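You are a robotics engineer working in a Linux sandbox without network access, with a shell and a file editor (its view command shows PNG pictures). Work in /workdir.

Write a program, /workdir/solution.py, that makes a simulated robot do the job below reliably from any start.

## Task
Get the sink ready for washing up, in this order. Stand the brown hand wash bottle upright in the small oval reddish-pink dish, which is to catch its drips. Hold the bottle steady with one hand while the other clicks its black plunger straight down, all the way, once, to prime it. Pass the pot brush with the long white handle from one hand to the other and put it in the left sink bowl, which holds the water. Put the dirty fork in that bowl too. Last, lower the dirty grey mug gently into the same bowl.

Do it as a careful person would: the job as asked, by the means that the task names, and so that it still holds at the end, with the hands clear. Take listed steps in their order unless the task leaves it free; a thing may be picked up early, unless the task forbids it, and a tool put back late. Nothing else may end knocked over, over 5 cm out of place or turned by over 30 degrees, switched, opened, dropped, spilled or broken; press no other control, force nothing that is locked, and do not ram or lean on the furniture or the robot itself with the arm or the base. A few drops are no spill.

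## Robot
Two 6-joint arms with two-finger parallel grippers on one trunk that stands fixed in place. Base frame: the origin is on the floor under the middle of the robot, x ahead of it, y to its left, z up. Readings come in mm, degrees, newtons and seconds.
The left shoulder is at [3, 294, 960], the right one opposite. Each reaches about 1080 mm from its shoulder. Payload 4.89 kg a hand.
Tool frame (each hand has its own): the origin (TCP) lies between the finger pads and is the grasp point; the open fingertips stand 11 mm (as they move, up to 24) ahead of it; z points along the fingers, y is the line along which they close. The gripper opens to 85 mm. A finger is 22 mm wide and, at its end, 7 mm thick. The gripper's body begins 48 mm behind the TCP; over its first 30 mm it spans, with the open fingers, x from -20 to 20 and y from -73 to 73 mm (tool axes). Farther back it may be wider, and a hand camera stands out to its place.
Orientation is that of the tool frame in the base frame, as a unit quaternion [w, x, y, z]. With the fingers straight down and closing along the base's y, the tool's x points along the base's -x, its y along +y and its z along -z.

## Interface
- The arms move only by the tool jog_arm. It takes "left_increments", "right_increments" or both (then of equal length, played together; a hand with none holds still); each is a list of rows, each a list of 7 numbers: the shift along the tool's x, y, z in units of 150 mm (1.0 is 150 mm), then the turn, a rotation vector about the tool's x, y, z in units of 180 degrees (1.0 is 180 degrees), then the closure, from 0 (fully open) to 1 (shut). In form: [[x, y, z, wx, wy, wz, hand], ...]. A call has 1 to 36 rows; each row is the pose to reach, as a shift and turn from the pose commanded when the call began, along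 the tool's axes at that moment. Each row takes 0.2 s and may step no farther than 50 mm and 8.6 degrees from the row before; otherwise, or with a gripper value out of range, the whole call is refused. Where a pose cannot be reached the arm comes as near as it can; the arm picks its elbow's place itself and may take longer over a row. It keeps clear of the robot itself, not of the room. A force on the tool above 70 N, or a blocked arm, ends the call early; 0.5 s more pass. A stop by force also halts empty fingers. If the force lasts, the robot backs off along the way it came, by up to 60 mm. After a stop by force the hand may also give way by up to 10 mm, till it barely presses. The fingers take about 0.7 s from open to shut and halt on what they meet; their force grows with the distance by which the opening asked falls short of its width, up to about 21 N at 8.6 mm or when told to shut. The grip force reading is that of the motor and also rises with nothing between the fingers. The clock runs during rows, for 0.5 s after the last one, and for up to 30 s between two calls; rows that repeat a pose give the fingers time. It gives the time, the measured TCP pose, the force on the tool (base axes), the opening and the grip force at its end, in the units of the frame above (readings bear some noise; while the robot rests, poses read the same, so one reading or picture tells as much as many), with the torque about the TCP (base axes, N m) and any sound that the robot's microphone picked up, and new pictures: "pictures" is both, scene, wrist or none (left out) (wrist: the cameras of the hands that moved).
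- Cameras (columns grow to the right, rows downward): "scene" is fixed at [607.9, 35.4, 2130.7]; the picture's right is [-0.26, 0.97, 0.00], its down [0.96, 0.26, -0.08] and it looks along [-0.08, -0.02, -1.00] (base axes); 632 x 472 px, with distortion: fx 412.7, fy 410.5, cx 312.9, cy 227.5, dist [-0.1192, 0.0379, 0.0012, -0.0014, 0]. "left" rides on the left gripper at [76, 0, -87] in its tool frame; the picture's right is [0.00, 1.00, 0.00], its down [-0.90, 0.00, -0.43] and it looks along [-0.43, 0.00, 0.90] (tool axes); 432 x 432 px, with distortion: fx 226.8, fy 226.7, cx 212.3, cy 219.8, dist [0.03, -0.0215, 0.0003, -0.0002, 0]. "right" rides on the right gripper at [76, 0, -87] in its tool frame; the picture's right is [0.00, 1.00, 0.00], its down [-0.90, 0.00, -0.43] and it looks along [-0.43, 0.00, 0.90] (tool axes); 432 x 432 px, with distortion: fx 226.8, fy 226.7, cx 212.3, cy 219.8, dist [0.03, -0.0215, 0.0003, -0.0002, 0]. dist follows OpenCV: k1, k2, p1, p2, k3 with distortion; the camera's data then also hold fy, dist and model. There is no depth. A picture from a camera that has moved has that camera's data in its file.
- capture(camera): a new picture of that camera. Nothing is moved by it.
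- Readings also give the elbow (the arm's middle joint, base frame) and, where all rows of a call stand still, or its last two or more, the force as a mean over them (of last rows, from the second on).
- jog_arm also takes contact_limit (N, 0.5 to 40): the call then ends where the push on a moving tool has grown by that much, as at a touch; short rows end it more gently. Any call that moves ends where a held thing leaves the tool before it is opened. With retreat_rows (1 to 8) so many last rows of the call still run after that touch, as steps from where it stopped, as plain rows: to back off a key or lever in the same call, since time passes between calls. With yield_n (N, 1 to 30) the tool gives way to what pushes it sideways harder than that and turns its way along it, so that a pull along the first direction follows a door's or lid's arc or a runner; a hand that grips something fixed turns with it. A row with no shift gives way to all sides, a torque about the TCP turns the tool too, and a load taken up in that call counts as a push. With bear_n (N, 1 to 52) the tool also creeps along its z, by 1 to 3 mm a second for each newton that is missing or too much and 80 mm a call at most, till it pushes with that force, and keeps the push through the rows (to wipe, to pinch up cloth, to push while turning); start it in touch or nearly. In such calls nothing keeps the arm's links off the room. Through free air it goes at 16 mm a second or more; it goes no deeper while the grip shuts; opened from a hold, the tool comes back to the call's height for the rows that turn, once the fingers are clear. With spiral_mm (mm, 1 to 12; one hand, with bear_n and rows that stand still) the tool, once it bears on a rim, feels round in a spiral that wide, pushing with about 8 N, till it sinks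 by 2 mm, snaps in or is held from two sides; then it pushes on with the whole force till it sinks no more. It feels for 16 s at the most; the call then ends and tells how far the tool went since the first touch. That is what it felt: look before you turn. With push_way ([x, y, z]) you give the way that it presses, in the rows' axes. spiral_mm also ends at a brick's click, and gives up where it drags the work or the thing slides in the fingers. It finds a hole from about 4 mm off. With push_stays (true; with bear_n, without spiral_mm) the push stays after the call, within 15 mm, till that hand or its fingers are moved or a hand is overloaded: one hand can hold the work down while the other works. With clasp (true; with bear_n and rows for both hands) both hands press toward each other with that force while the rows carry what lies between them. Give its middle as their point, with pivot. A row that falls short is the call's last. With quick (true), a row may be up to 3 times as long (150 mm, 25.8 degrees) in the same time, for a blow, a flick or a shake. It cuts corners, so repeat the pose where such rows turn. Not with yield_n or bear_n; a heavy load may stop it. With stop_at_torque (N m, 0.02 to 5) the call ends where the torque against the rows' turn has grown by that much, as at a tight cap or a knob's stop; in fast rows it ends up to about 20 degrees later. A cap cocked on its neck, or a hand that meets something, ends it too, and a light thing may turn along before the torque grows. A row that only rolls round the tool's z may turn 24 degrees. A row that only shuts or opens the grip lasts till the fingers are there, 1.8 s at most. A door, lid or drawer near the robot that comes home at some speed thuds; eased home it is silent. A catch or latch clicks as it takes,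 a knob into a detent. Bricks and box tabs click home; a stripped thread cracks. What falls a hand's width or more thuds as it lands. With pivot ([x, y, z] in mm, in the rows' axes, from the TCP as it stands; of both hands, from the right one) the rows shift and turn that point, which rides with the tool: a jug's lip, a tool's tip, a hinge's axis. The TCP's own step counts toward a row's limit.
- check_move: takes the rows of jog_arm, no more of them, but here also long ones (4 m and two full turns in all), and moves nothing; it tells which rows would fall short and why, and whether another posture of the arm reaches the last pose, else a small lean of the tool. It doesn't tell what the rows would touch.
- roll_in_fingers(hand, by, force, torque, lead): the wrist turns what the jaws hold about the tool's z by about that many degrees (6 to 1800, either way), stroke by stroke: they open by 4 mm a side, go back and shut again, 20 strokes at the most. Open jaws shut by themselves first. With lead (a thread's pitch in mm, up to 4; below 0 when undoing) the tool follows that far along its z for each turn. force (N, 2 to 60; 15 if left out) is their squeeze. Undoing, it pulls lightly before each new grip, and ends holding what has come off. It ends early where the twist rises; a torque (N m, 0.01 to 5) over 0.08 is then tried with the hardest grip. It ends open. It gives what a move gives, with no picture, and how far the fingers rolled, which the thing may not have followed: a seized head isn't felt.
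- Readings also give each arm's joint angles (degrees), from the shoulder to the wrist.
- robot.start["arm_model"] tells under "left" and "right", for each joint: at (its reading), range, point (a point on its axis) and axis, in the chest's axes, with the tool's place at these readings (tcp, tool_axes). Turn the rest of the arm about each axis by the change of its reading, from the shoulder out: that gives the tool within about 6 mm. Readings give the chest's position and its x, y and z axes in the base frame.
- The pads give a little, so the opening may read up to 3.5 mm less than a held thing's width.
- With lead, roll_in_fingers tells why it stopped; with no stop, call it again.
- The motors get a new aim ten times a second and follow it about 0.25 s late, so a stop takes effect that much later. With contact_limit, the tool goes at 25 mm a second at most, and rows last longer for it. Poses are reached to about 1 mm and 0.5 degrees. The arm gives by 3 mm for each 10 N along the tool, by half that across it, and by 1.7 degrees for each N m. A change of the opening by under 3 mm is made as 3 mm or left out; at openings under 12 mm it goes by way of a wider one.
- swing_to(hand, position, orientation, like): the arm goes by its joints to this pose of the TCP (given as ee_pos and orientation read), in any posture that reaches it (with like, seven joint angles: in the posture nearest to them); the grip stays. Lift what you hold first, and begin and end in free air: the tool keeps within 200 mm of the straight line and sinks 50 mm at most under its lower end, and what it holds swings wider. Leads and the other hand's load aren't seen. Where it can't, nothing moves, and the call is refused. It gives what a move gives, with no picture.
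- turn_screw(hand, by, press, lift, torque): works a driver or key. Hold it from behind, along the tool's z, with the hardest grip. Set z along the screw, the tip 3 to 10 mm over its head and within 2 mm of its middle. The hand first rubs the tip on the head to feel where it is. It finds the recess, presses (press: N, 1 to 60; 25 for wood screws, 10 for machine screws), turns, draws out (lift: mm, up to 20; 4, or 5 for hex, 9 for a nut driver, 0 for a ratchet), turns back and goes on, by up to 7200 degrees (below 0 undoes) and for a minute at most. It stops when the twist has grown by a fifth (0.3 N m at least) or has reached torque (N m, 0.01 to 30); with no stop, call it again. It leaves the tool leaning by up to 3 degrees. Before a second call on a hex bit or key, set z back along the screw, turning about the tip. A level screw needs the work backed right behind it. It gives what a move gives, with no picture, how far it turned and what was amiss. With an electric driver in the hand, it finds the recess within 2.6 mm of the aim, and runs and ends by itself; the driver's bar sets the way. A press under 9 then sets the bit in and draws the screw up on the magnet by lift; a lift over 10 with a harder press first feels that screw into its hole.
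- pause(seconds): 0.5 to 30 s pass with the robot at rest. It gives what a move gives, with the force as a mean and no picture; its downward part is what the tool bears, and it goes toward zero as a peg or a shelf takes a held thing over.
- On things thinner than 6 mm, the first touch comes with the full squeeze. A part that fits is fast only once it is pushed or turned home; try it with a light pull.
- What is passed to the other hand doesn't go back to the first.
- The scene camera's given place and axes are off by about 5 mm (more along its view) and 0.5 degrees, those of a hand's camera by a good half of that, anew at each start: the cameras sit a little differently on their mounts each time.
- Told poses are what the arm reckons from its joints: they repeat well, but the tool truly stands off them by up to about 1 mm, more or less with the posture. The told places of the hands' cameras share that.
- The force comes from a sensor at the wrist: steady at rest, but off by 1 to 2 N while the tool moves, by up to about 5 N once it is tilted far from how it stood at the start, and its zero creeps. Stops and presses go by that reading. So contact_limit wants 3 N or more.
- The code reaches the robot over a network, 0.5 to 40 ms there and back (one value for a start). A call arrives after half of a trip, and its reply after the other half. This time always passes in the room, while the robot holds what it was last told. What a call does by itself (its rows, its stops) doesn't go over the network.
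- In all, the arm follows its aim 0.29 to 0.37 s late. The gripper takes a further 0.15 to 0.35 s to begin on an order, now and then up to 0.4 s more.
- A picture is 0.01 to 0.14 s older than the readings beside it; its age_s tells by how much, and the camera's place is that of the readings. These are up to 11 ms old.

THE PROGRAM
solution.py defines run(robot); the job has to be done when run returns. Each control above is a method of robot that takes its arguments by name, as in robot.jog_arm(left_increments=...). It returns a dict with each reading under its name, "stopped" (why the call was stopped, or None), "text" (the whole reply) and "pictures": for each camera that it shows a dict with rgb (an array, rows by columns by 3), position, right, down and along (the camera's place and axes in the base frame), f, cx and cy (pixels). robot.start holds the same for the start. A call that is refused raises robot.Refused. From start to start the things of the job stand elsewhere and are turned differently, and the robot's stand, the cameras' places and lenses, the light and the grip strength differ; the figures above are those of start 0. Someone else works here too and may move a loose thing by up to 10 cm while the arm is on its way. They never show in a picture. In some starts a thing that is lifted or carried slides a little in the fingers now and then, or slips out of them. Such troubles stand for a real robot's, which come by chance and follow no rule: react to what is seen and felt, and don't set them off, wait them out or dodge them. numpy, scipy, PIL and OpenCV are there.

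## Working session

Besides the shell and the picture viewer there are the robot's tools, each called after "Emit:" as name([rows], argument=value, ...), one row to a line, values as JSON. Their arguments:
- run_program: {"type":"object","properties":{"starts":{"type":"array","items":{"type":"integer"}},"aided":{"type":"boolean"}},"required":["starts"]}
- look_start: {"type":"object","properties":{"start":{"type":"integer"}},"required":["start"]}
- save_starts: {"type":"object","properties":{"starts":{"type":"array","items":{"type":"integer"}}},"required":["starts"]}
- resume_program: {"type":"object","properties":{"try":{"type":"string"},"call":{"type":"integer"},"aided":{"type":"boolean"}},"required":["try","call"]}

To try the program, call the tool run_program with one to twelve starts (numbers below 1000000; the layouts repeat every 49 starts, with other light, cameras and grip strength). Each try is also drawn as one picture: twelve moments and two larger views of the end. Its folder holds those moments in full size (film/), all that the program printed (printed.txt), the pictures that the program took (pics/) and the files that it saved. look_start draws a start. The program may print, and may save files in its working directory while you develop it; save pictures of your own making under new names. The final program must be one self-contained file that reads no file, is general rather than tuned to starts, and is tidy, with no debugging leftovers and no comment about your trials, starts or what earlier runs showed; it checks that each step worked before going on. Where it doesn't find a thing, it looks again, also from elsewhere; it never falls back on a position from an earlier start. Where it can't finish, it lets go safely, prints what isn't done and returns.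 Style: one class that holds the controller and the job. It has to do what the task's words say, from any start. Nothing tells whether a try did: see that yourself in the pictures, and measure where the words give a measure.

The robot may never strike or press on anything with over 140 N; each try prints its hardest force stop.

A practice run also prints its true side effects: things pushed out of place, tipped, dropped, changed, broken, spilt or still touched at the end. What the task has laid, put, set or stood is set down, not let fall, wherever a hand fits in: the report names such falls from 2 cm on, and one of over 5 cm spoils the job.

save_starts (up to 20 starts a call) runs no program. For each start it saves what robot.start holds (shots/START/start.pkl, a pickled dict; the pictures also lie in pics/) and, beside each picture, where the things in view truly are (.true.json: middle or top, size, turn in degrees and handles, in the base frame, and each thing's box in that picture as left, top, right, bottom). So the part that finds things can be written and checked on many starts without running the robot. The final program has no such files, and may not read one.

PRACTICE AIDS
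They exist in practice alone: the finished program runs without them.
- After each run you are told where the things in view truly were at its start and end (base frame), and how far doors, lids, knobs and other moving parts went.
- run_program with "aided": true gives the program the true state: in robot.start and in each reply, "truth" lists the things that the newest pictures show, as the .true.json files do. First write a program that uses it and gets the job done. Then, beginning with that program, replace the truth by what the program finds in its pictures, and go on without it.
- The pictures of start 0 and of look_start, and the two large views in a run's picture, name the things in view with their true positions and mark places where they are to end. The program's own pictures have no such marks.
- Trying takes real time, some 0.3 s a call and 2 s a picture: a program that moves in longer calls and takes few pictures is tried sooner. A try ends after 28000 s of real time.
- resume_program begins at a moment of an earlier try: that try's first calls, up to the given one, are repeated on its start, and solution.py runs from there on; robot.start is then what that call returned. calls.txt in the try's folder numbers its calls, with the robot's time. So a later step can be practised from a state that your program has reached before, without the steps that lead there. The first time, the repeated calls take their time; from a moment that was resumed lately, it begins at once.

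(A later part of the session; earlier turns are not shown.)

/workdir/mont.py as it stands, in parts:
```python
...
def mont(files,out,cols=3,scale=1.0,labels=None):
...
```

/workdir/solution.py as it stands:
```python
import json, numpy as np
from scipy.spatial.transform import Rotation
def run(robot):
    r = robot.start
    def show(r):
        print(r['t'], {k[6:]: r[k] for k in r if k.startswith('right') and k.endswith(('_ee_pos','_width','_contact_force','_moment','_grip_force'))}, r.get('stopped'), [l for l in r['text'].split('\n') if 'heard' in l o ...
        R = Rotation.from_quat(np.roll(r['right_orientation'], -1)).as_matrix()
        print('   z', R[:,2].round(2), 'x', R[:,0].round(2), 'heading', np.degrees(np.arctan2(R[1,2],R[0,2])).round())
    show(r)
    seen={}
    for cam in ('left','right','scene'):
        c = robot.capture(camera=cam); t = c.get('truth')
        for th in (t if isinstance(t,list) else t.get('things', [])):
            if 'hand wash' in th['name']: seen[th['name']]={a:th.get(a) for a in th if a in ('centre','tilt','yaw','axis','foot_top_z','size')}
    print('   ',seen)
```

View /workdir/v/m.png

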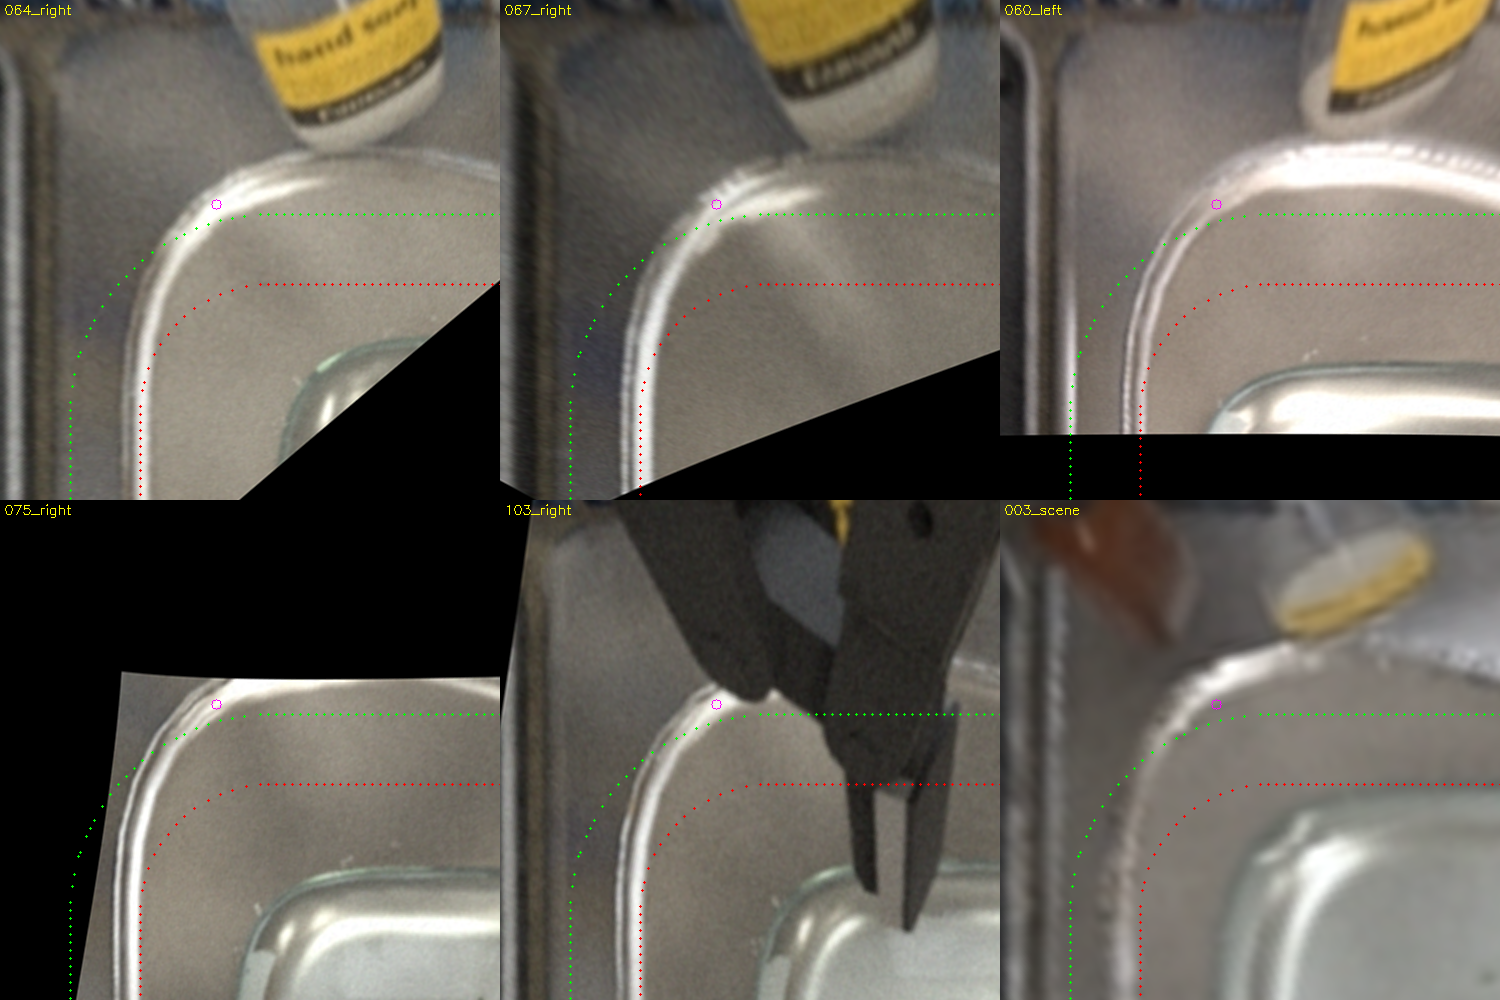

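```bash
cd /workdir; sed -n 1,142p src/2_vision.py; python3 - <<'E'
import glob,cv2
from mont import mont
f=['runs/070_start120/pics/'+x+'.png' for x in ('075_right','089_right','094_left')]
g=sorted(glob.glob('runs/061_start191/pics/*t.png')); f+=g[-9:-4]
mont([cv2.imread(x) for x in f],'v/m.png',4,.9,[x[5:] for x in f])
E
```

```text
# ------------------------------------------------------------------ vision
# A thing is known by its outline, a table of short pieces. A piece is a bit of an edge, or one flank
# of a cone, whose place then depends on the view. Its cues weigh what the picture shows there: an edge
# of the same direction, and how much lighter, redder and yellower the inside is than the outside. A fifth
# number is what these must earn to speak for the pose. A sum above zero says that the thing is there.

PIECE = np.dtype([("centre", "f4", 3), ("axis", "f4", 3), ("facing", "f4", 3), ("cues", "f4", 5), ("corner", "f4", 2),
                  ("radius", "f4"), ("taper", "f4"), ("side", "f4"), ("probe", "f4"), ("steepest", "f4")])
BLURS = 0.8 * 2.0 ** np.arange(5)  # px
WET_DEMAND = 0.75  # in the water, things look pale and drown in glare
HELD_DEMAND = 0.5  # a thing in the fingers is known to be there
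# How readily it shifts along the tool's x, y and z and turns about its y, z and x.
PLAY = {"bottle": (20, 3, 15, 20, 8, 30), "brush": (15, 1, 2.5, 15, 0.6, 1)}
OPEN_WATER = (60, 85)  # nearer than this to the bowl's walls, the water line may pass for a handle
# The search's step and twist, the turn after which a thing looks the same, and how far its height may seem off.
SEARCH_STEPS = {"bottle": (8, 30, 360, 6.0), "dish": (8, 30, 180, 1.0), "brush": (7, 8, 360, 1.0),
                "fork": (6, 6, 360, 1.0), "mug": (7, 20, 360, 1.0)}


def pieces(count, **fields):
    table = np.zeros(count, PIECE)
    for field, value in {"side": 1, "probe": 3, "steepest": 1e6, **fields}.items():
        table[field] = value
    return table


def edge(corners, spacing, **fields):
    """Pieces along a line of corners that has the inside on its left, seen from above."""
    corners = np.array(corners, float)
    done = np.r_[0, np.cumsum(length(np.diff(corners, axis=0)))]
    marks = np.linspace(0, done[-1], 2 * max(round(done[-1] / spacing), 1) + 1)[1::2]
    behind, ahead = (np.stack([np.interp(marks + d, done, c) for c in corners.T], -1) for d in (-0.5, 0.5))
    return pieces(len(marks), centre=(behind + ahead) / 2, axis=(ahead - behind) / length(ahead - behind)[:, None],
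                  **fields)


def hoop(x, y, z, half_x, half_y, spacing, corner=None, near_half=False, **fields):
    """Pieces round a level ellipse or, with a corner radius, a rounded rectangle."""
    unit = ring(1, 1, 0, 72) @ turn("z", 2.5)[:3, :3].T
    size = np.array([half_x, half_y, 0.0])
    points = unit * size if corner is None else unit * corner + np.sign(unit) * (size - corner)
    table = edge(np.vstack([points, points[:1]]) + [x, y, z], spacing, **fields)
    if near_half:
        table["facing"] = np.cross(table["axis"], [0, 0, 1])
    return table


def cone(start, end, radii, count, **fields):
    """Pieces along both flanks of a cone."""
    share, side = grid((np.arange(count) + 0.5) / count, (1, -1))
    span = np.subtract(end, start)
    return pieces(2 * count, centre=start + share[:, None] * span, axis=span / length(span), side=side,
                  radius=np.interp(share, (0, 1), radii), taper=(radii[0] - radii[1]) / length(span), **fields)


def dish_outline():
    return hoop(0, 0, 18, 54, 40, 9, cues=(55, 0, 50, 0, 45), probe=5)


def bottle_outline():
    return np.concatenate([
        hoop(0, 0, 2, 23.5, 19.5, 12, corner=12, near_half=True, cues=(25, 0, 10, 10, 18)),
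        cone((0, 0, 6), (0, 0, 131), (12, 12), 11, corner=(12.5, 8.5), cues=(25, 0, 18, 10, 25), probe=5),
        cone((0, 0, 131), (0, 0, 143), (14.5, 9.5), 2, corner=(10, 7), cues=(38, 0, 20, 10, 30), probe=4, steepest=1),
        cone((0, 0, 143), (0, 0, 155), (16, 8), 2, corner=(2, 2), cues=(38, 0, 20, 10, 30), probe=4, steepest=0.7),
        hoop(0, 0, 155, 12.5, 12.5, 8, near_half=True, cues=(60, 0, 0, 0, 20)),
        cone((0, 0, 156), (0, 0, 187), (12.5, 12.5), 4, cues=(75, -16, 0, 0, 25)),
        hoop(0, 0, 187, 12.5, 12.5, 10, cues=(50, 0, 0, 0, 10)),
        cone((0, 0, 190), (0, 0, 205), (3, 3), 2, cues=(90, -20, 0, 0, 32), probe=2.5, steepest=0.75),
        hoop(0, 0, 208, 12, 12, 9, near_half=True, cues=(40, 0, 0, 0, 10)),
        cone((0, 0, 208), (0, 0, PUMP_TOP), (12, 12), 1, cues=(120, -25, 0, 0, 50)),
        hoop(0, 0, PUMP_TOP, 12, 12, 9, cues=(45, 0, 0, 0, 12)),
        cone((0, -14, 211.5), (0, -34, 210.5), (2.5, 2.5), 3, cues=(40, -10, 0, 0, 15), probe=2.5)])


def mug_outline():
    handle = [(42, 0, 85), (61, 0, 78), (74, 0, 56), (65, 0, 32), (42, 0, 23)]
    upper = {"cues": (50, 0, 0, -30, 20), "facing": (1, 0, 1), "probe": 4}
    lower = {"cues": (25, -10, 0, -15, 15), "facing": (1, 0, 0.4), "probe": 4}
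    return np.concatenate([
        hoop(0, 0, MUG_HEIGHT, 39.5, 39.5, 11, cues=(55, 25, 0, 0, 33), probe=2),
        hoop(0, 0, MUG_HEIGHT, 35.5, 35.5, 11, cues=(35, -25, 10, 20, 21), probe=2),
        cone((0, 0, 5), (0, 0, 90), (39, 39), 5, cues=(35, 0, 0, 0, 20)),
        hoop(0, 0, 2, 38, 38, 14, near_half=True, cues=(20, 0, 0, 0, 12)),
        hoop(0, 0, 10, 34, 34, 16, cues=(15, -10, 0, 0, 9), probe=8),
        *(cone(*handle[i:i + 2], (6.5, 6.5), count, **part)
          for i, (count, part) in enumerate([(3, upper), (2, upper), (2, lower), (1, lower)]))])


def fork_outline(heights):
    """The outline of a fork whose tail, handle, neck, head and tips lie at the given heights."""
    along, half = np.array([-94, -70, -20, 15, 22, 38, 56]), np.array([5, 5, 3, 2, 3.5, 11, 12.5])
    height = np.interp(np.r_[along, 60, 98], (-94, -70, 15, 58, 98), heights)
    rim = np.c_[along, half, height[:-2]]

    def sides(corners, spacing, cues, probe=2):
        return [edge(line, spacing, cues=cues, probe=probe) for line in (corners * (1, -1, 1), corners[::-1])]

    return np.concatenate([
        hoop(-92, 0, height[0], 5.5, 5.5, 4, cues=(130, 0, 20, 0, 62), probe=2)[2:7],
        *sides(rim[:3], 10, (30, -12, 25, 0, 30)), *sides(rim[2:5], 10, (45, 0, 45, 0, 42)),
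        *sides(rim[:4] * (1, 0, 1) + (0, 3, 0), 20, (25, 0, 25, -10, 5), probe=4.5),
        *sides(rim[4:6], 5, (60, 0, 55, 0, 42)), *sides(rim[5:], 10, (40, -25, 50, 0, 55)),
        *(cone((60, 7 * y, height[-2]), (98, 6.3 * y, height[-1]), (1.3, 1.2), 3, cues=(30, 0, 10, 0, 19), probe=1.6)
          for y in (-1.5, -0.5, 0.5, 1.5))])


def edgewise_fork_outline(side):
    """The thin, bent line that a fork shows when it has fallen on its edge."""
    spine = np.c_[(-94, -40, 0, 22, 42, 56, 72, 97), side * np.array([-8, -3.5, 0, 1.5, -3.5, -8, -6, 9]), [15] * 8]
    return np.concatenate([cone(*spine[i:i + 2], (1.3, 1.3), count, cues=(25, -20, 10, 0, 25), probe=1.3)
                           for i, count in enumerate((5, 4, 3, 3, 3, 3, 4))])


def brush_outline(bend):
    """The outline of a brush whose handle bows to the left by `bend`."""
    spine = np.c_[(-103, -70, -25, 15, 42, 58), bend * np.array([-0.3, 0, 1, 0.5, 0, -0.3]), np.zeros(6)]
    radii, fan = (7.5, 9, 6.5, 4, 6.5, 10), ring(1, 1, 0, 18)[np.arange(-4, 5)]
    cues = [(75, 0, 15, -12, 47)] * 2 + [(80, 0, 0, -12, 47)] * 2 + [(70, 0, 0, 45, 34)]
    return np.concatenate([
        hoop(-101, spine[0, 1], 0, 7, 7, 5, cues=(90, 15, 0, 0, 40))[2:7],
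        *(cone(*spine[i:i + 2], radii[i:i + 2], count, cues=cues[i]) for i, count in enumerate((3, 4, 4, 3, 2))),
        *(edge((62, 0, 0) + np.outer((20, 40), way), 10, cues=(55, 0, 0, 0, 18)) for way in fan),
        edge((69, 0, 0) + 32 * fan, 10, cues=(0, -50, -15, 15, 31), probe=15)])


def raised_brush_outline():
    """The outline of a brush in the air, seen from any side: its handle sags, and its bristles point up and ahead."""
    spine = np.c_[(-110, -90, -60, -20, 15, 44, 62), np.zeros(7), (2, 0.5, -2, -6, -7, -8, -9)]
    radii, root = (3, 6.5, 8, 6.5, 4.7, 6, 7), np.array([70, 0, -4])
    heading, rise = np.c_[grid((-70, -35, 0, 35, 70), (10, 45)), [(0, 0), (27, 75)]]
    bristles = (turn("z", heading) @ turn("y", -rise))[:, :3, 0]
    return np.concatenate([
        *(cone(*spine[i:i + 2], radii[i:i + 2], count, cues=(75, 0, 0, 0, 47))
          for i, count in enumerate((3, 4, 4, 4, 3))),
        cone(*spine[5:], radii[5:], 3, corner=(0, 2.5), cues=(70, 0, 0, 45, 34)),
        *(edge(root + np.outer((12, 34), way), 11, cues=(55, 0, 0, 0, 18)) for way in bristles),
        cone(root + (6, 0, 6), root + (19, 0, 17), (9, 22), 3, corner=(0, 6), cues=(0, -50, 0, 0, 25), probe=8)])
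```

View /workdir/v/m.png

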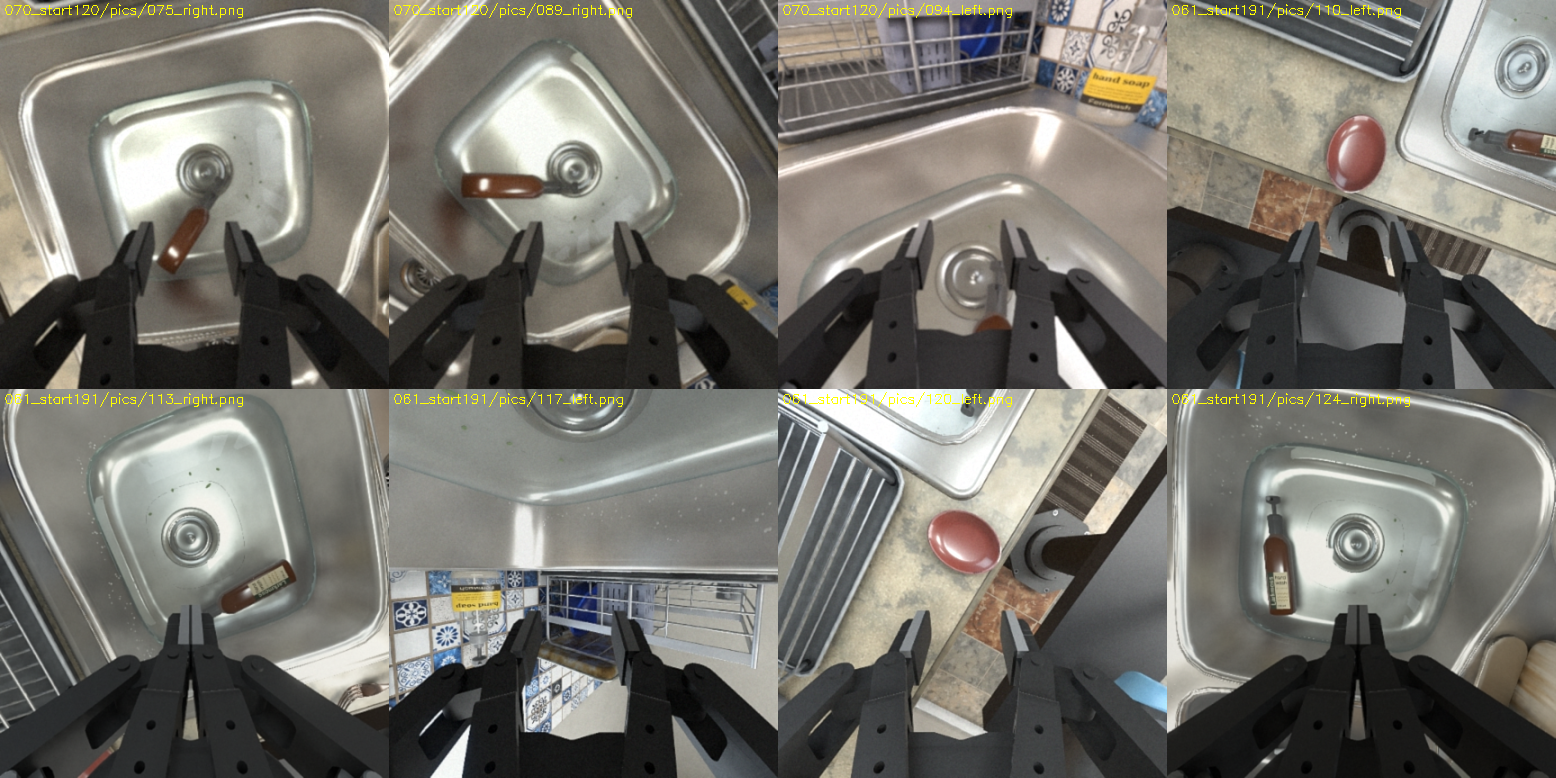

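```bash
cd /workdir && ls && cat build.sh && wc -l src/* && diff -r src src_ctx12b
```

```text
base0.py
build.sh
bv.py
dev.py
dv.py
e1.py
e10.py
e11.py
e12.py
e13.py
e14.py
e15.py
e16.py
e17.py
e18.py
e19.py
e2.py
e3.py
e4.py
e5.py
e6.py
e7.py
e8.py
e9.py
ed.py
endv.py
fix.py
g16.py
g17.py
geo.py
h1.py
h2.py
h3.py
h4.py
hb.py
hb2.py
hd.py
hf.py
hg.py
hk.py
hl.py
hv.py
kin.py
lm.py
mock.py
mock2.py
mock3.py
mont.py
pics
probe.py
probe2.py
probe3.py
probe4.py
probe5.py
probe6.py
probe7.py
res93.py
runs
scen.py
scen2.py
scen3.py
scen4.py
scen5.py
scen6.py
scen7.py
scen8.py
scen9.py
seq.py
shapes.py
sheet.py
shots
solution.py
solution_023.py
solution_v10.py
solution_v11.py
solution_v12.py
solution_v13.py
solution_v7.py
solution_v8.py
solution_v9.py
src
src_ctx10a
src_ctx11a
src_ctx12a
src_ctx12b
src_ctx4
src_ctx6a
src_ctx7a
src_ctx8a
src_ctx9a
start0
t1.py
t10.py
t11.py
t12.py
t13.py
t14.py
t15.py
t16.py
t17.py
t18.py
t19.py
t2.py
t20.py
t3.py
t4.py
t5.py
t6.py
t7.py
t8.py
t9.py
tab.py
tab2.py
tk.py
v
vb.py
vc.py
ve.py
ve2.py
vf.py
vg.py
vh.py
vk.py
vk2.py
vl.py
vm.py
vs.py
vsl.py
vt.py
vw.py
#!/bin/sh
cd /workdir
cat src/1_head.py src/2_vision.py src/3_job.py > solution.py
[ "$1" = dev ] && cat dev.py >> solution.py
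python3 -c "import ast;ast.parse(open('solution.py').read())" && wc -l solution.py
  350 src/1_head.py
  384 src/2_vision.py
  838 src/3_job.py
 1572 total
diff -r src/3_job.py src_ctx12b/3_job.py
19c19
<         return carrying_grips()
---
>         return collar_grips(COLLAR - 1, (0, 4, 8))
40,46d39
< def carrying_grips():
<     """Grips on the collar, best with a finger under the nozzle, which then catches the bottle if it slides."""
<     holds, awkward = collar_grips(COLLAR - 1, (0, 4, 8))
<     across, facing_nozzle, _ = holds[:, :3, 2].T
<     return holds, awkward + np.interp(np.abs(across) + 0.1 * np.sign(facing_nozzle), (0.45, 0.65), (4, 0))
< 
< 
626,649c619
<         return hand and not self.stood_back(hand) and self.put_down(hand) and self.bottle_in_dish()
< 
<     def stood_back(self, hand):
<         """If the lifted bottle is seen to have slid, stand it close by for a new grip. Tells whether it did."""
<         tool, in_tool = self.pose(hand), self.load[hand][1]
<         slid = place_of(tool @ in_tool - self.spot_load(hand))[2]
<         bottle = shift(0, 0, -slid) @ tool @ in_tool
<         self.load[hand] = "bottle", np.linalg.inv(tool) @ bottle
<         if slid < 8 or self.failures > 3:
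<             return False
<         steps = np.transpose(grid(np.arange(-70, 71, 10), np.arange(-70, 71, 10), 0))
<         places = flat(np.linalg.inv(self.sink) @ bottle) + steps
<         firm = (basin_inset(places) < -35) & (places[:, 0] > COUNTER_EDGE + 50)
<         firm &= length((places - self.last_place("dish"))[:, :2]) > 90
<         berths = self.sink @ lying("bottle", places), np.where(firm, length(steps) / 20, np.inf)
<         goal, _ = self.best_berth(hand, self.load[hand], berths)
<         if goal is None:
<             return False
<         print(f"The bottle has slid in the {hand} hand.")
<         for above in (tool, goal):
<             self.feel(hand, shift(0, 0, 10) @ above, limit=6)
<         if self.lower(hand, goal):
<             self.release(hand)
<         return True
---
>         return hand and self.put_down(hand) and self.bottle_in_dish()
```

```bash
cd /workdir && cat src/1_head.py
```

```text
"""Get the sink ready for washing up.

The hand wash bottle is stood in the dish and primed, the pot brush is passed
from hand to hand into the left bowl, and the fork and the mug follow it.

Lengths are in mm and angles in degrees; a pose is a 4 x 4 matrix in the base
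frame. The sink frame lies on the floor under the middle of the left bowl, with
x toward the wall and y to the left. It is found anew in the first pictures.
"""
import contextlib

import cv2
import numpy as np
from scipy.spatial.transform import Rotation

HANDS = ("left", "right")
OTHER = {"left": "right", "right": "left"}
SIDE = {"left": 1.0, "right": -1.0}
OPEN = 85.0


# ---------------------------------------------------------------- geometry

def shift(x, y, z):
    """Translations; the arguments may be arrays."""
    offset = np.stack(np.broadcast_arrays(x, y, z), -1)
    pose = np.zeros(offset.shape[:-1] + (4, 4)) + np.eye(4)
    pose[..., :3, 3] = offset
    return pose


def turn(axis, degrees):
    """Rotations about "x", "y" or "z"; the angle may be an array."""
    angle = np.radians(degrees)
    i, j = {"x": (1, 2), "y": (2, 0), "z": (0, 1)}[axis]
    pose = np.zeros(np.shape(angle) + (4, 4)) + np.eye(4)
    pose[..., i, i] = pose[..., j, j] = np.cos(angle)
    pose[..., j, i] = np.sin(angle)
    pose[..., i, j] = -np.sin(angle)
    return pose


def pointing(heading, dip, roll=0.0):
    """Tool orientations: fingers toward `heading`, `dip` under the level."""
    return turn("z", heading) @ turn("y", np.add(dip, 90.0)) @ turn("z", roll)


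def apply(pose, points):
    """Points (..., n, 3) carried by poses (..., 4, 4)."""
    return points @ np.swapaxes(pose[..., :3, :3], -1, -2) + pose[..., None, :3, 3]


def place_of(pose):
    return pose[..., :3, 3]


def heading_of(pose):
    return np.degrees(np.arctan2(pose[..., 1, 0], pose[..., 0, 0]))


def flat(pose):
    """The x, y and heading of a pose."""
    return np.r_[place_of(pose)[:2], heading_of(pose)]


def length(vectors):
    return np.sqrt(np.sum(np.square(vectors), -1))


def wrap(angle, period=360.0):
    return (angle + period / 2) % period - period / 2


def apart(a, b):
    """Distance and angle between poses."""
    trace = np.sum(a[..., :3, :3] * b[..., :3, :3], (-1, -2))
    return length(place_of(a) - place_of(b)), np.degrees(np.arccos(np.clip((trace - 1) / 2, -1, 1)))


def blend(a, b, shares):
    """Poses on the straight way from a to b."""
    shares = np.asarray(shares, float)[:, None]
    twist = Rotation.from_matrix(a[:3, :3].T @ b[:3, :3]).as_rotvec()
    poses = shift(*(place_of(a) + shares * (place_of(b) - place_of(a))).T)
    poses[:, :3, :3] = a[:3, :3] @ Rotation.from_rotvec(shares * twist).as_matrix()
    return poses


def paced(poses, pace, joints):
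    """A fine chain of poses thinned to rows of at most `pace` mm that start and end softly and rush no joint."""
    distance, angle = apart(poses[:-1], poses[1:])
    swing = np.abs(wrap(np.diff(joints, axis=0))).max(1)
    done = np.r_[0, np.cumsum(np.max([distance / pace, angle / min(7.0, 2 + pace / 6), swing / 9], 0))]
    count = int(np.ceil(done[-1])) + (2 if pace > 15 else 1)
    speed = np.minimum(np.minimum(np.arange(count) + 1, count - np.arange(count)), 3 if pace > 15 else 1)
    marks = np.interp(np.cumsum(speed) / speed.sum() * done[-1], done, np.arange(len(poses)))
    below = np.minimum(marks.astype(int), len(poses) - 2)
    return np.concatenate([blend(poses[i], poses[i + 1], [mark - i]) for i, mark in zip(below, marks)])


def connect(start, goal, clear, draw):
    """Corners of a clear way between two states, by random trees grown from both ends, or None."""
    def advance(a, b):
        states = np.linspace(a, b, int(length(b - a) / 14) + 2)[1:]
        blocked = np.flatnonzero(~clear(states))
        return (b, True) if not len(blocked) else (states[blocked[0] - 2] if blocked[0] > 2 else None, False)

    def grow(tree, target):
        branch = min(tree, key=lambda chain: length(chain[-1] - target))
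        state, arrived = advance(branch[-1], target)
        if state is not None:
            tree.append(branch + [state])
        return state, arrived

    if advance(start, goal)[1]:
        return [start, goal]
    trees = [[start]], [[goal]]
    for count in range(400):
        state, _ = grow(trees[count % 2], draw(count))
        if state is not None and grow(trees[1 - count % 2], state)[1]:
            break
    else:
        return None
    way = trees[0][-1] + trees[1][-1][-2::-1]
    for share in (0.5, 0.3, 0.7, 0.5, 0.25, 0.5):
        dense = [p for a, b in zip(way, way[1:]) for p in (a, a + share * (b - a))] + [goal]
        way, i = [start], 0
        while i < len(dense) - 1:
            i = next(j for j in range(len(dense) - 1, i, -1) if j == i + 1 or advance(dense[i], dense[j])[1])
            way.append(dense[i])
    return way


def cheapest(cost, further_cost, batch=1):
    """Index and total of the best choice; `further_cost` of indices is only asked for while it can matter."""
    best, total = None, np.inf
    order = np.argsort(cost)
    for part in np.split(order, np.arange(batch, len(order), batch)):
        if cost[part[0]] >= total:
            break
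        totals = cost[part] + further_cost(part)
        if totals.min() < total:
            best, total = part[np.argmin(totals)], totals.min()
    return best, total


def grid(*values):
    """All combinations of the values, as flat arrays."""
    return [v.ravel().astype(float) for v in np.meshgrid(*values, indexing="ij")]


def beads(start, end, radius, count):
    """Spheres (x, y, z, radius) strung along a line."""
    return np.c_[np.linspace(start, end, count), np.full(count, radius)]


def ring(rx, ry, z, count):
    angle = np.arange(count) * 2 * np.pi / count
    return np.c_[rx * np.cos(angle), ry * np.sin(angle), np.full(count, float(z))]


def box_distance(points, boxes):
    """Signed distance to the nearest of the boxes (x0, x1, y0, y1, z0, z1)."""
    nearest = np.full(points.shape[:-1], np.inf, np.float32)
    x, y, z = np.moveaxis(points, -1, 0)
    for x0, x1, y0, y1, z0, z1 in boxes:
        dx, dy, dz = np.maximum(x0 - x, x - x1), np.maximum(y0 - y, y - y1), np.maximum(z0 - z, z - z1)
        outside = np.sqrt(np.maximum(dx, 0) ** 2 + np.maximum(dy, 0) ** 2 + np.maximum(dz, 0) ** 2)
        nearest = np.minimum(nearest, outside + np.minimum(np.maximum(np.maximum(dx, dy), dz), 0))
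    return nearest


def sphere_distance(points, spheres):
    """Distance from points (..., n, 3) to the nearest of the spheres (..., m, 4)."""
    centres = spheres[..., :3]
    square = (np.sum(points ** 2, -1)[..., None] + np.sum(centres ** 2, -1)[..., None, :]
              - 2 * points @ np.swapaxes(centres, -1, -2))
    return np.min(np.sqrt(np.maximum(square, 0)) - spheres[..., None, :, 3], -1)


def carried(pose, spheres):
    """Spheres (n, 4) carried by poses (..., 4, 4)."""
    centres = apply(pose, spheres[:, :3])
    return np.concatenate([centres, np.broadcast_to(spheres[:, 3:], centres.shape[:-1] + (1,))], -1)


# --------------------------------------------------------------- the robot

ARM_ROOT = np.array([60.0, 420.0, 960.0])  # of the left arm; the right one is its mirror image
UPPER_ARM, FOREARM, WRIST_LINK, TOOL_LENGTH = 425.0, 392.0, 100.0, 242.0
SHOULDER_OUT, ELBOW_OUT, WRIST_OUT = 138.0, 7.0, 134.0
JOINT_LOW = np.array([-150.0, -75.0, 8.0, -60.0, 16.0, -170.0])
JOINT_HIGH = np.array([150.0, 100.0, 158.0, 266.0, 164.0, 170.0])
JOINT_LEVER = np.array([9.0, 9.0, 7.0, 3.5, 3.5, 1.2])  # mm that a degree of each joint is worth
ELBOW, ELBOW_ROOM = slice(6, 11), 40.0  # the robot keeps the other arm farther from these of an arm's spheres
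STAND = [(-220, 170, -540, 540, 0, 800), (-130, -55, -40, 40, 700, 1500), (-150, 50, -130, 130, 1430, 1640)]
CAMERA_MOUNT = shift(76.0, 0.0, -87.0) @ turn("y", -25.5) @ turn("z", 90.0)


def arm_frames(hand, joints):
    """Tool poses and spheres round the links for joint angles (..., 6)."""
    q = np.radians(joints)[..., None]
    mirror = np.array([1.0, SIDE[hand], 1.0])
    east, north, up = np.eye(3)
    ahead = np.cos(q[..., 0, :]) * east - np.sin(q[..., 0, :]) * north
    aside = np.sin(q[..., 0, :]) * east + np.cos(q[..., 0, :]) * north

    def leaning(angle):
        return np.sin(angle) * ahead + np.cos(angle) * up

    upper, fore = leaning(q[..., 1, :]), leaning(q[..., 1, :] + q[..., 2, :])
    pitch = q[..., 1, :] + q[..., 2, :] - q[..., 3, :]
    link = leaning(pitch + np.pi / 2)
    z = leaning(pitch + np.pi) * np.sin(q[..., 4, :]) - aside * np.cos(q[..., 4, :])
    x = np.cross(z, link) * np.sin(q[..., 5, :]) - link * np.cos(q[..., 5, :])
    shoulder = ARM_ROOT - SHOULDER_OUT * aside
    elbow = ARM_ROOT - ELBOW_OUT * aside + UPPER_ARM * upper
    wrist1 = elbow + FOREARM * fore
    wrist2 = wrist1 - (WRIST_OUT - ELBOW_OUT) * aside
    wrist3 = wrist2 + WRIST_LINK * link
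    balls = [(shoulder + d * aside, radius) for d, radius in ((130, 61), (50, 61), (-18, 78))]
    balls += [(shoulder + d * upper, 56) for d in (70, 140, 210, 280, 350)]
    balls += [(elbow - d * aside, 66) for d in (0, 70, 140)]
    balls += [(elbow + d * fore, 48) for d in (75, 135, 195, 255, 315)]
    balls += [(wrist1 - d * aside, 60) for d in (-3, 42, 85)]
    balls += [(wrist2 + d * link, 56) for d in (-6, 50)]
    balls += [(wrist3 - 8 * z, 52), (wrist3 + 42 * z, 46), (wrist3 + 82 * z, 43)]
    centres = np.stack([centre for centre, _ in balls], -2) * mirror
    radii = np.broadcast_to(np.array([[r] for _, r in balls], float), centres.shape[:-1] + (1,))
    tool = shift(*np.moveaxis((wrist3 + TOOL_LENGTH * z) * mirror, -1, 0))
    tool[..., :3, :3] = np.stack([x * mirror, np.cross(z * mirror, x * mirror), z * mirror], -1)
    return tool, np.concatenate([centres, radii], -1)


def arm_joints(hand, tool):
    """Joint angles, elbow up and wrist unflipped, for tool poses; those out of reach get a singular posture."""
    mirror = np.array([1.0, SIDE[hand], 1.0])
    x, z = tool[..., :3, 0] * mirror, tool[..., :3, 2] * mirror
    wrist = place_of(tool) * mirror - TOOL_LENGTH * z - ARM_ROOT
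    swing = np.arctan2(wrist[..., 1], wrist[..., 0]) + np.arcsin(np.minimum(WRIST_OUT / length(wrist[..., :2]), 1))
    ahead = np.stack([np.cos(swing), np.sin(swing), 0 * swing], -1)
    bend = np.arccos(np.clip(z[..., 0] * ahead[..., 1] - z[..., 1] * ahead[..., 0], -1, 1))
    pitch = np.arctan2(np.sum(z * ahead, -1), z[..., 2])
    link = np.sin(pitch)[..., None] * [0.0, 0.0, 1.0] - np.cos(pitch)[..., None] * ahead
    out = np.sum((wrist - WRIST_LINK * link) * ahead, -1)
    high = wrist[..., 2] - WRIST_LINK * link[..., 2]
    elbow = np.arccos(np.clip((out ** 2 + high ** 2 - UPPER_ARM ** 2 - FOREARM ** 2) / 2 / UPPER_ARM / FOREARM, -1, 1))
    lean = np.arctan2(out, high) - np.arctan2(FOREARM * np.sin(elbow), UPPER_ARM + FOREARM * np.cos(elbow))
    roll = np.arctan2(np.sum(x * np.cross(z, link), -1), -np.sum(x * link, -1))
    joints = np.degrees(np.stack([-swing, lean, elbow, lean + elbow + np.pi - pitch, bend, roll], -1))
    joints[..., 3] = wrap(joints[..., 3] - 103) + 103
    return joints


def posture_slack(joints, opening):
    """Degrees to the nearest joint limit, singular posture or touch of knuckles and wrist; below 0 if beyond one."""
    lean, fore = np.radians(joints[..., 1]), np.radians(joints[..., 1] + joints[..., 2])
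    reach = (UPPER_ARM * np.sin(lean) + FOREARM * np.sin(fore)
             + WRIST_LINK * np.cos(fore - np.radians(joints[..., 3])))
    sharpest_bend = 154 - max(opening - 44, 0) / 4 + wrap(joints[..., 5] - 58, 180) ** 2 / 300
    return np.min([np.min(np.minimum(joints - JOINT_LOW, JOINT_HIGH - joints), -1), (reach - 90) / 4,
                   sharpest_bend - joints[..., 4]], 0)


def fingertip(opening):
    """How far the fingertips stand ahead of the TCP."""
    return np.sqrt(57.0 ** 2 - (opening / 2 - 5.2) ** 2) - 32.6


def gripper_spheres(opening):
    """Spheres round the gripper and its camera, in the tool frame; those of the fingers come first."""
    half, tip = opening / 2, fingertip(opening)
    knuckle = np.interp(opening, [0, 42, 85], [56, 61, 68]), np.interp(opening, [0, 42, 85], [-68, -77, -91])
    quarter = np.vstack([[(7, half + 4, tip - 4, 4.5), (5, half + 7, tip - 14, 7.5), (5, half + 7, tip - 27, 7.5),
                          (8, half + 10, tip - 46, 11)],
                         beads((6, half + 24, tip - 54), (6, knuckle[0] - 2, knuckle[1]), 11, 4)])
    fingers = (quarter[:, None] * [(1, 1, 1, 1), (1, -1, 1, 1), (-1, 1, 1, 1), (-1, -1, 1, 1)]).reshape(-1, 4)
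    body = [(0, 16, -70, 23), (0, -16, -70, 23), (0, 28, -90, 23), (0, -28, -90, 23), (0, 0, -122, 41),
            (82, 0, -101, 23), (55, 0, -114, 14), (-44, 0, -96, 18), (-44, 0, -116, 18)]
    return np.vstack([fingers, body])


# ------------------------------------------------ the kitchen (sink frame)

COUNTER, DECK, WATER, BOWL_FLOOR, COUNTER_EDGE, WALL = 910.0, 913.0, 800.0, 750.0, -328.0, 315.0
BOWLS = {"left": (-12.0, 0.0, 190.0, 190.0), "right": (-12.0, -390.0, 190.0, 177.0)}  # middle, half size
DRAIN = np.array([[5.0, 22.0, 755.0, 46.0]])  # a sphere round the plug of the left bowl
FURNITURE = [
    (WALL, 900, -3000, 3000, 0, 2600), (-2000, 900, 1330, 3000, 0, 2600),  # walls
    (-500, -320, -1250, -560, 0, 880),                                 # dishwasher door
    (-152, 290, 250, 595, 900, 1046), (55, 290, 252, 605, 900, 1110),  # dish rack
    (72, 304, 222, 578, 1120, 1138), (80, 296, 234, 566, 1100, 1120),  # baking pan
    (268, WALL, -325, -48, 900, 1182),                                 # cutting board
    (225, WALL, -620, -330, 900, 1085), (110, WALL, -900, -610, 900, 1180),  # sponges and brushes
    (-330, -10, -1150, -765, 900, 1235),                               # jug and cups
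]
FITTINGS = np.vstack([
    beads((240, -187, 930), (240, -187, 1020), 30, 4), beads((240, -187, 1050), (238, -190, 1350), 20, 11),
    beads((230, -230, 990), (218, -256, 1078), 20, 4), beads((215, -203, 1153), (29, -329, 1154), 18, 9),
    beads((226, -200, 1385), (185, -236, 1445), 22, 3), beads((160, -258, 1463), (118, -293, 1463), 22, 3),
    beads((92, -315, 1445), (52, -349, 1385), 22, 3), beads((42, -358, 1350), (40, -358, 1052), 23, 12),  # tap
    beads((272, 61, 935), (272, 61, 1025), 28, 4), beads((257, 92, 935), (257, 92, 1025), 28, 4),
    [(264, 76, 1050, 24), (263, 75, 1075, 16), (243, 65, 1080, 10)],  # the other soap bottle
])


def bowl_inset(points, bowl):
    """How far points lie inside the walls of a bowl, seen from above."""
    x, y, half_x, half_y = BOWLS[bowl]
    dx, dy = np.abs(points[..., 0] - x) - half_x + 65, np.abs(points[..., 1] - y) - half_y + 65
    return 65 - np.hypot(np.maximum(dx, 0), np.maximum(dy, 0)) - np.minimum(np.maximum(dx, dy), 0)


def basin_inset(points):
    """How far points lie inside either of the bowls."""
    return np.maximum(bowl_inset(points, "left"), bowl_inset(points, "right"))


def top_height(x, y):
    """The height of the sink's deck or of the counter round it."""
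    return np.where((x > -247) & (y > -610) & (y < 237), DECK, COUNTER)


def kitchen_distance(points):
    """Signed distance to the counter, the sink and what stands round it."""
    x, y, z = np.moveaxis(points, -1, 0)
    inset = basin_inset(points) - 0.04 * np.maximum(DECK - z, 0)
    free, above, deep = np.maximum(inset, COUNTER_EDGE - x), z - top_height(x, y), z - BOWL_FLOOR
    gap = np.hypot(np.maximum(free, 0), np.maximum(above, 0)) + np.minimum(np.maximum(free, above), 0)
    fillet = 28 - np.hypot(np.maximum(28 - inset, 0), np.maximum(28 - deep, 0))
    in_bowl = (inset > 0) & (above < 0)
    gap = np.where(in_bowl, np.minimum(gap, np.where(inset < 28, np.where(deep < 28, fillet, gap), deep)), gap)
    return np.minimum(np.minimum(gap, box_distance(points, FURNITURE)), sphere_distance(points, FITTINGS))


# --------------------------------------------------------------- the things
# Upright things have their origin under their middle. The bottle's nozzle points along -y,
# the mug's handle, the fork's prongs and the brush's head along x.

COLLAR, PUMP_TOP, PUMP_STROKE, DISH_FLOOR, MUG_HEIGHT, MUG_WALL = 172.0, 218.0, 12.0, 4.0, 95.0, 37.0
MIDDLE = {"bottle": (0, 0, 130), "dish": (0, 0, 10), "brush": (0, 0, 0), "fork": (0, 0, 8), "mug": (0, 0, 60)}
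BULK = {
    "bottle": np.vstack([beads((0, 0, 28), (0, 0, 128), 31, 5), beads((0, 0, 165), (0, 0, 207), 15, 3),
                         [(0, -26, 210, 10)]]),
    "dish": np.c_[np.vstack([ring(44, 30, 10, 10), [(0, 0, 8)]]), np.full(11, 12.0)],
    "brush": np.vstack([beads((-100, 0, 0), (50, 0, 0), 11, 9), beads((84, -13, 4), (84, 13, 4), 22, 2)]),
    "fork": np.vstack([beads((-90, 0, 8), (20, 0, 8), 8, 8), beads((42, 0, 13), (88, 0, 13), 13, 3)]),
    "mug": np.vstack([np.c_[ring(24, 24, z, 6), np.full(6, 18.0)] for z in (17, 47, 79)]
                     + [beads((56, 0, 35), (56, 0, 72), 15, 2)]),
}
```

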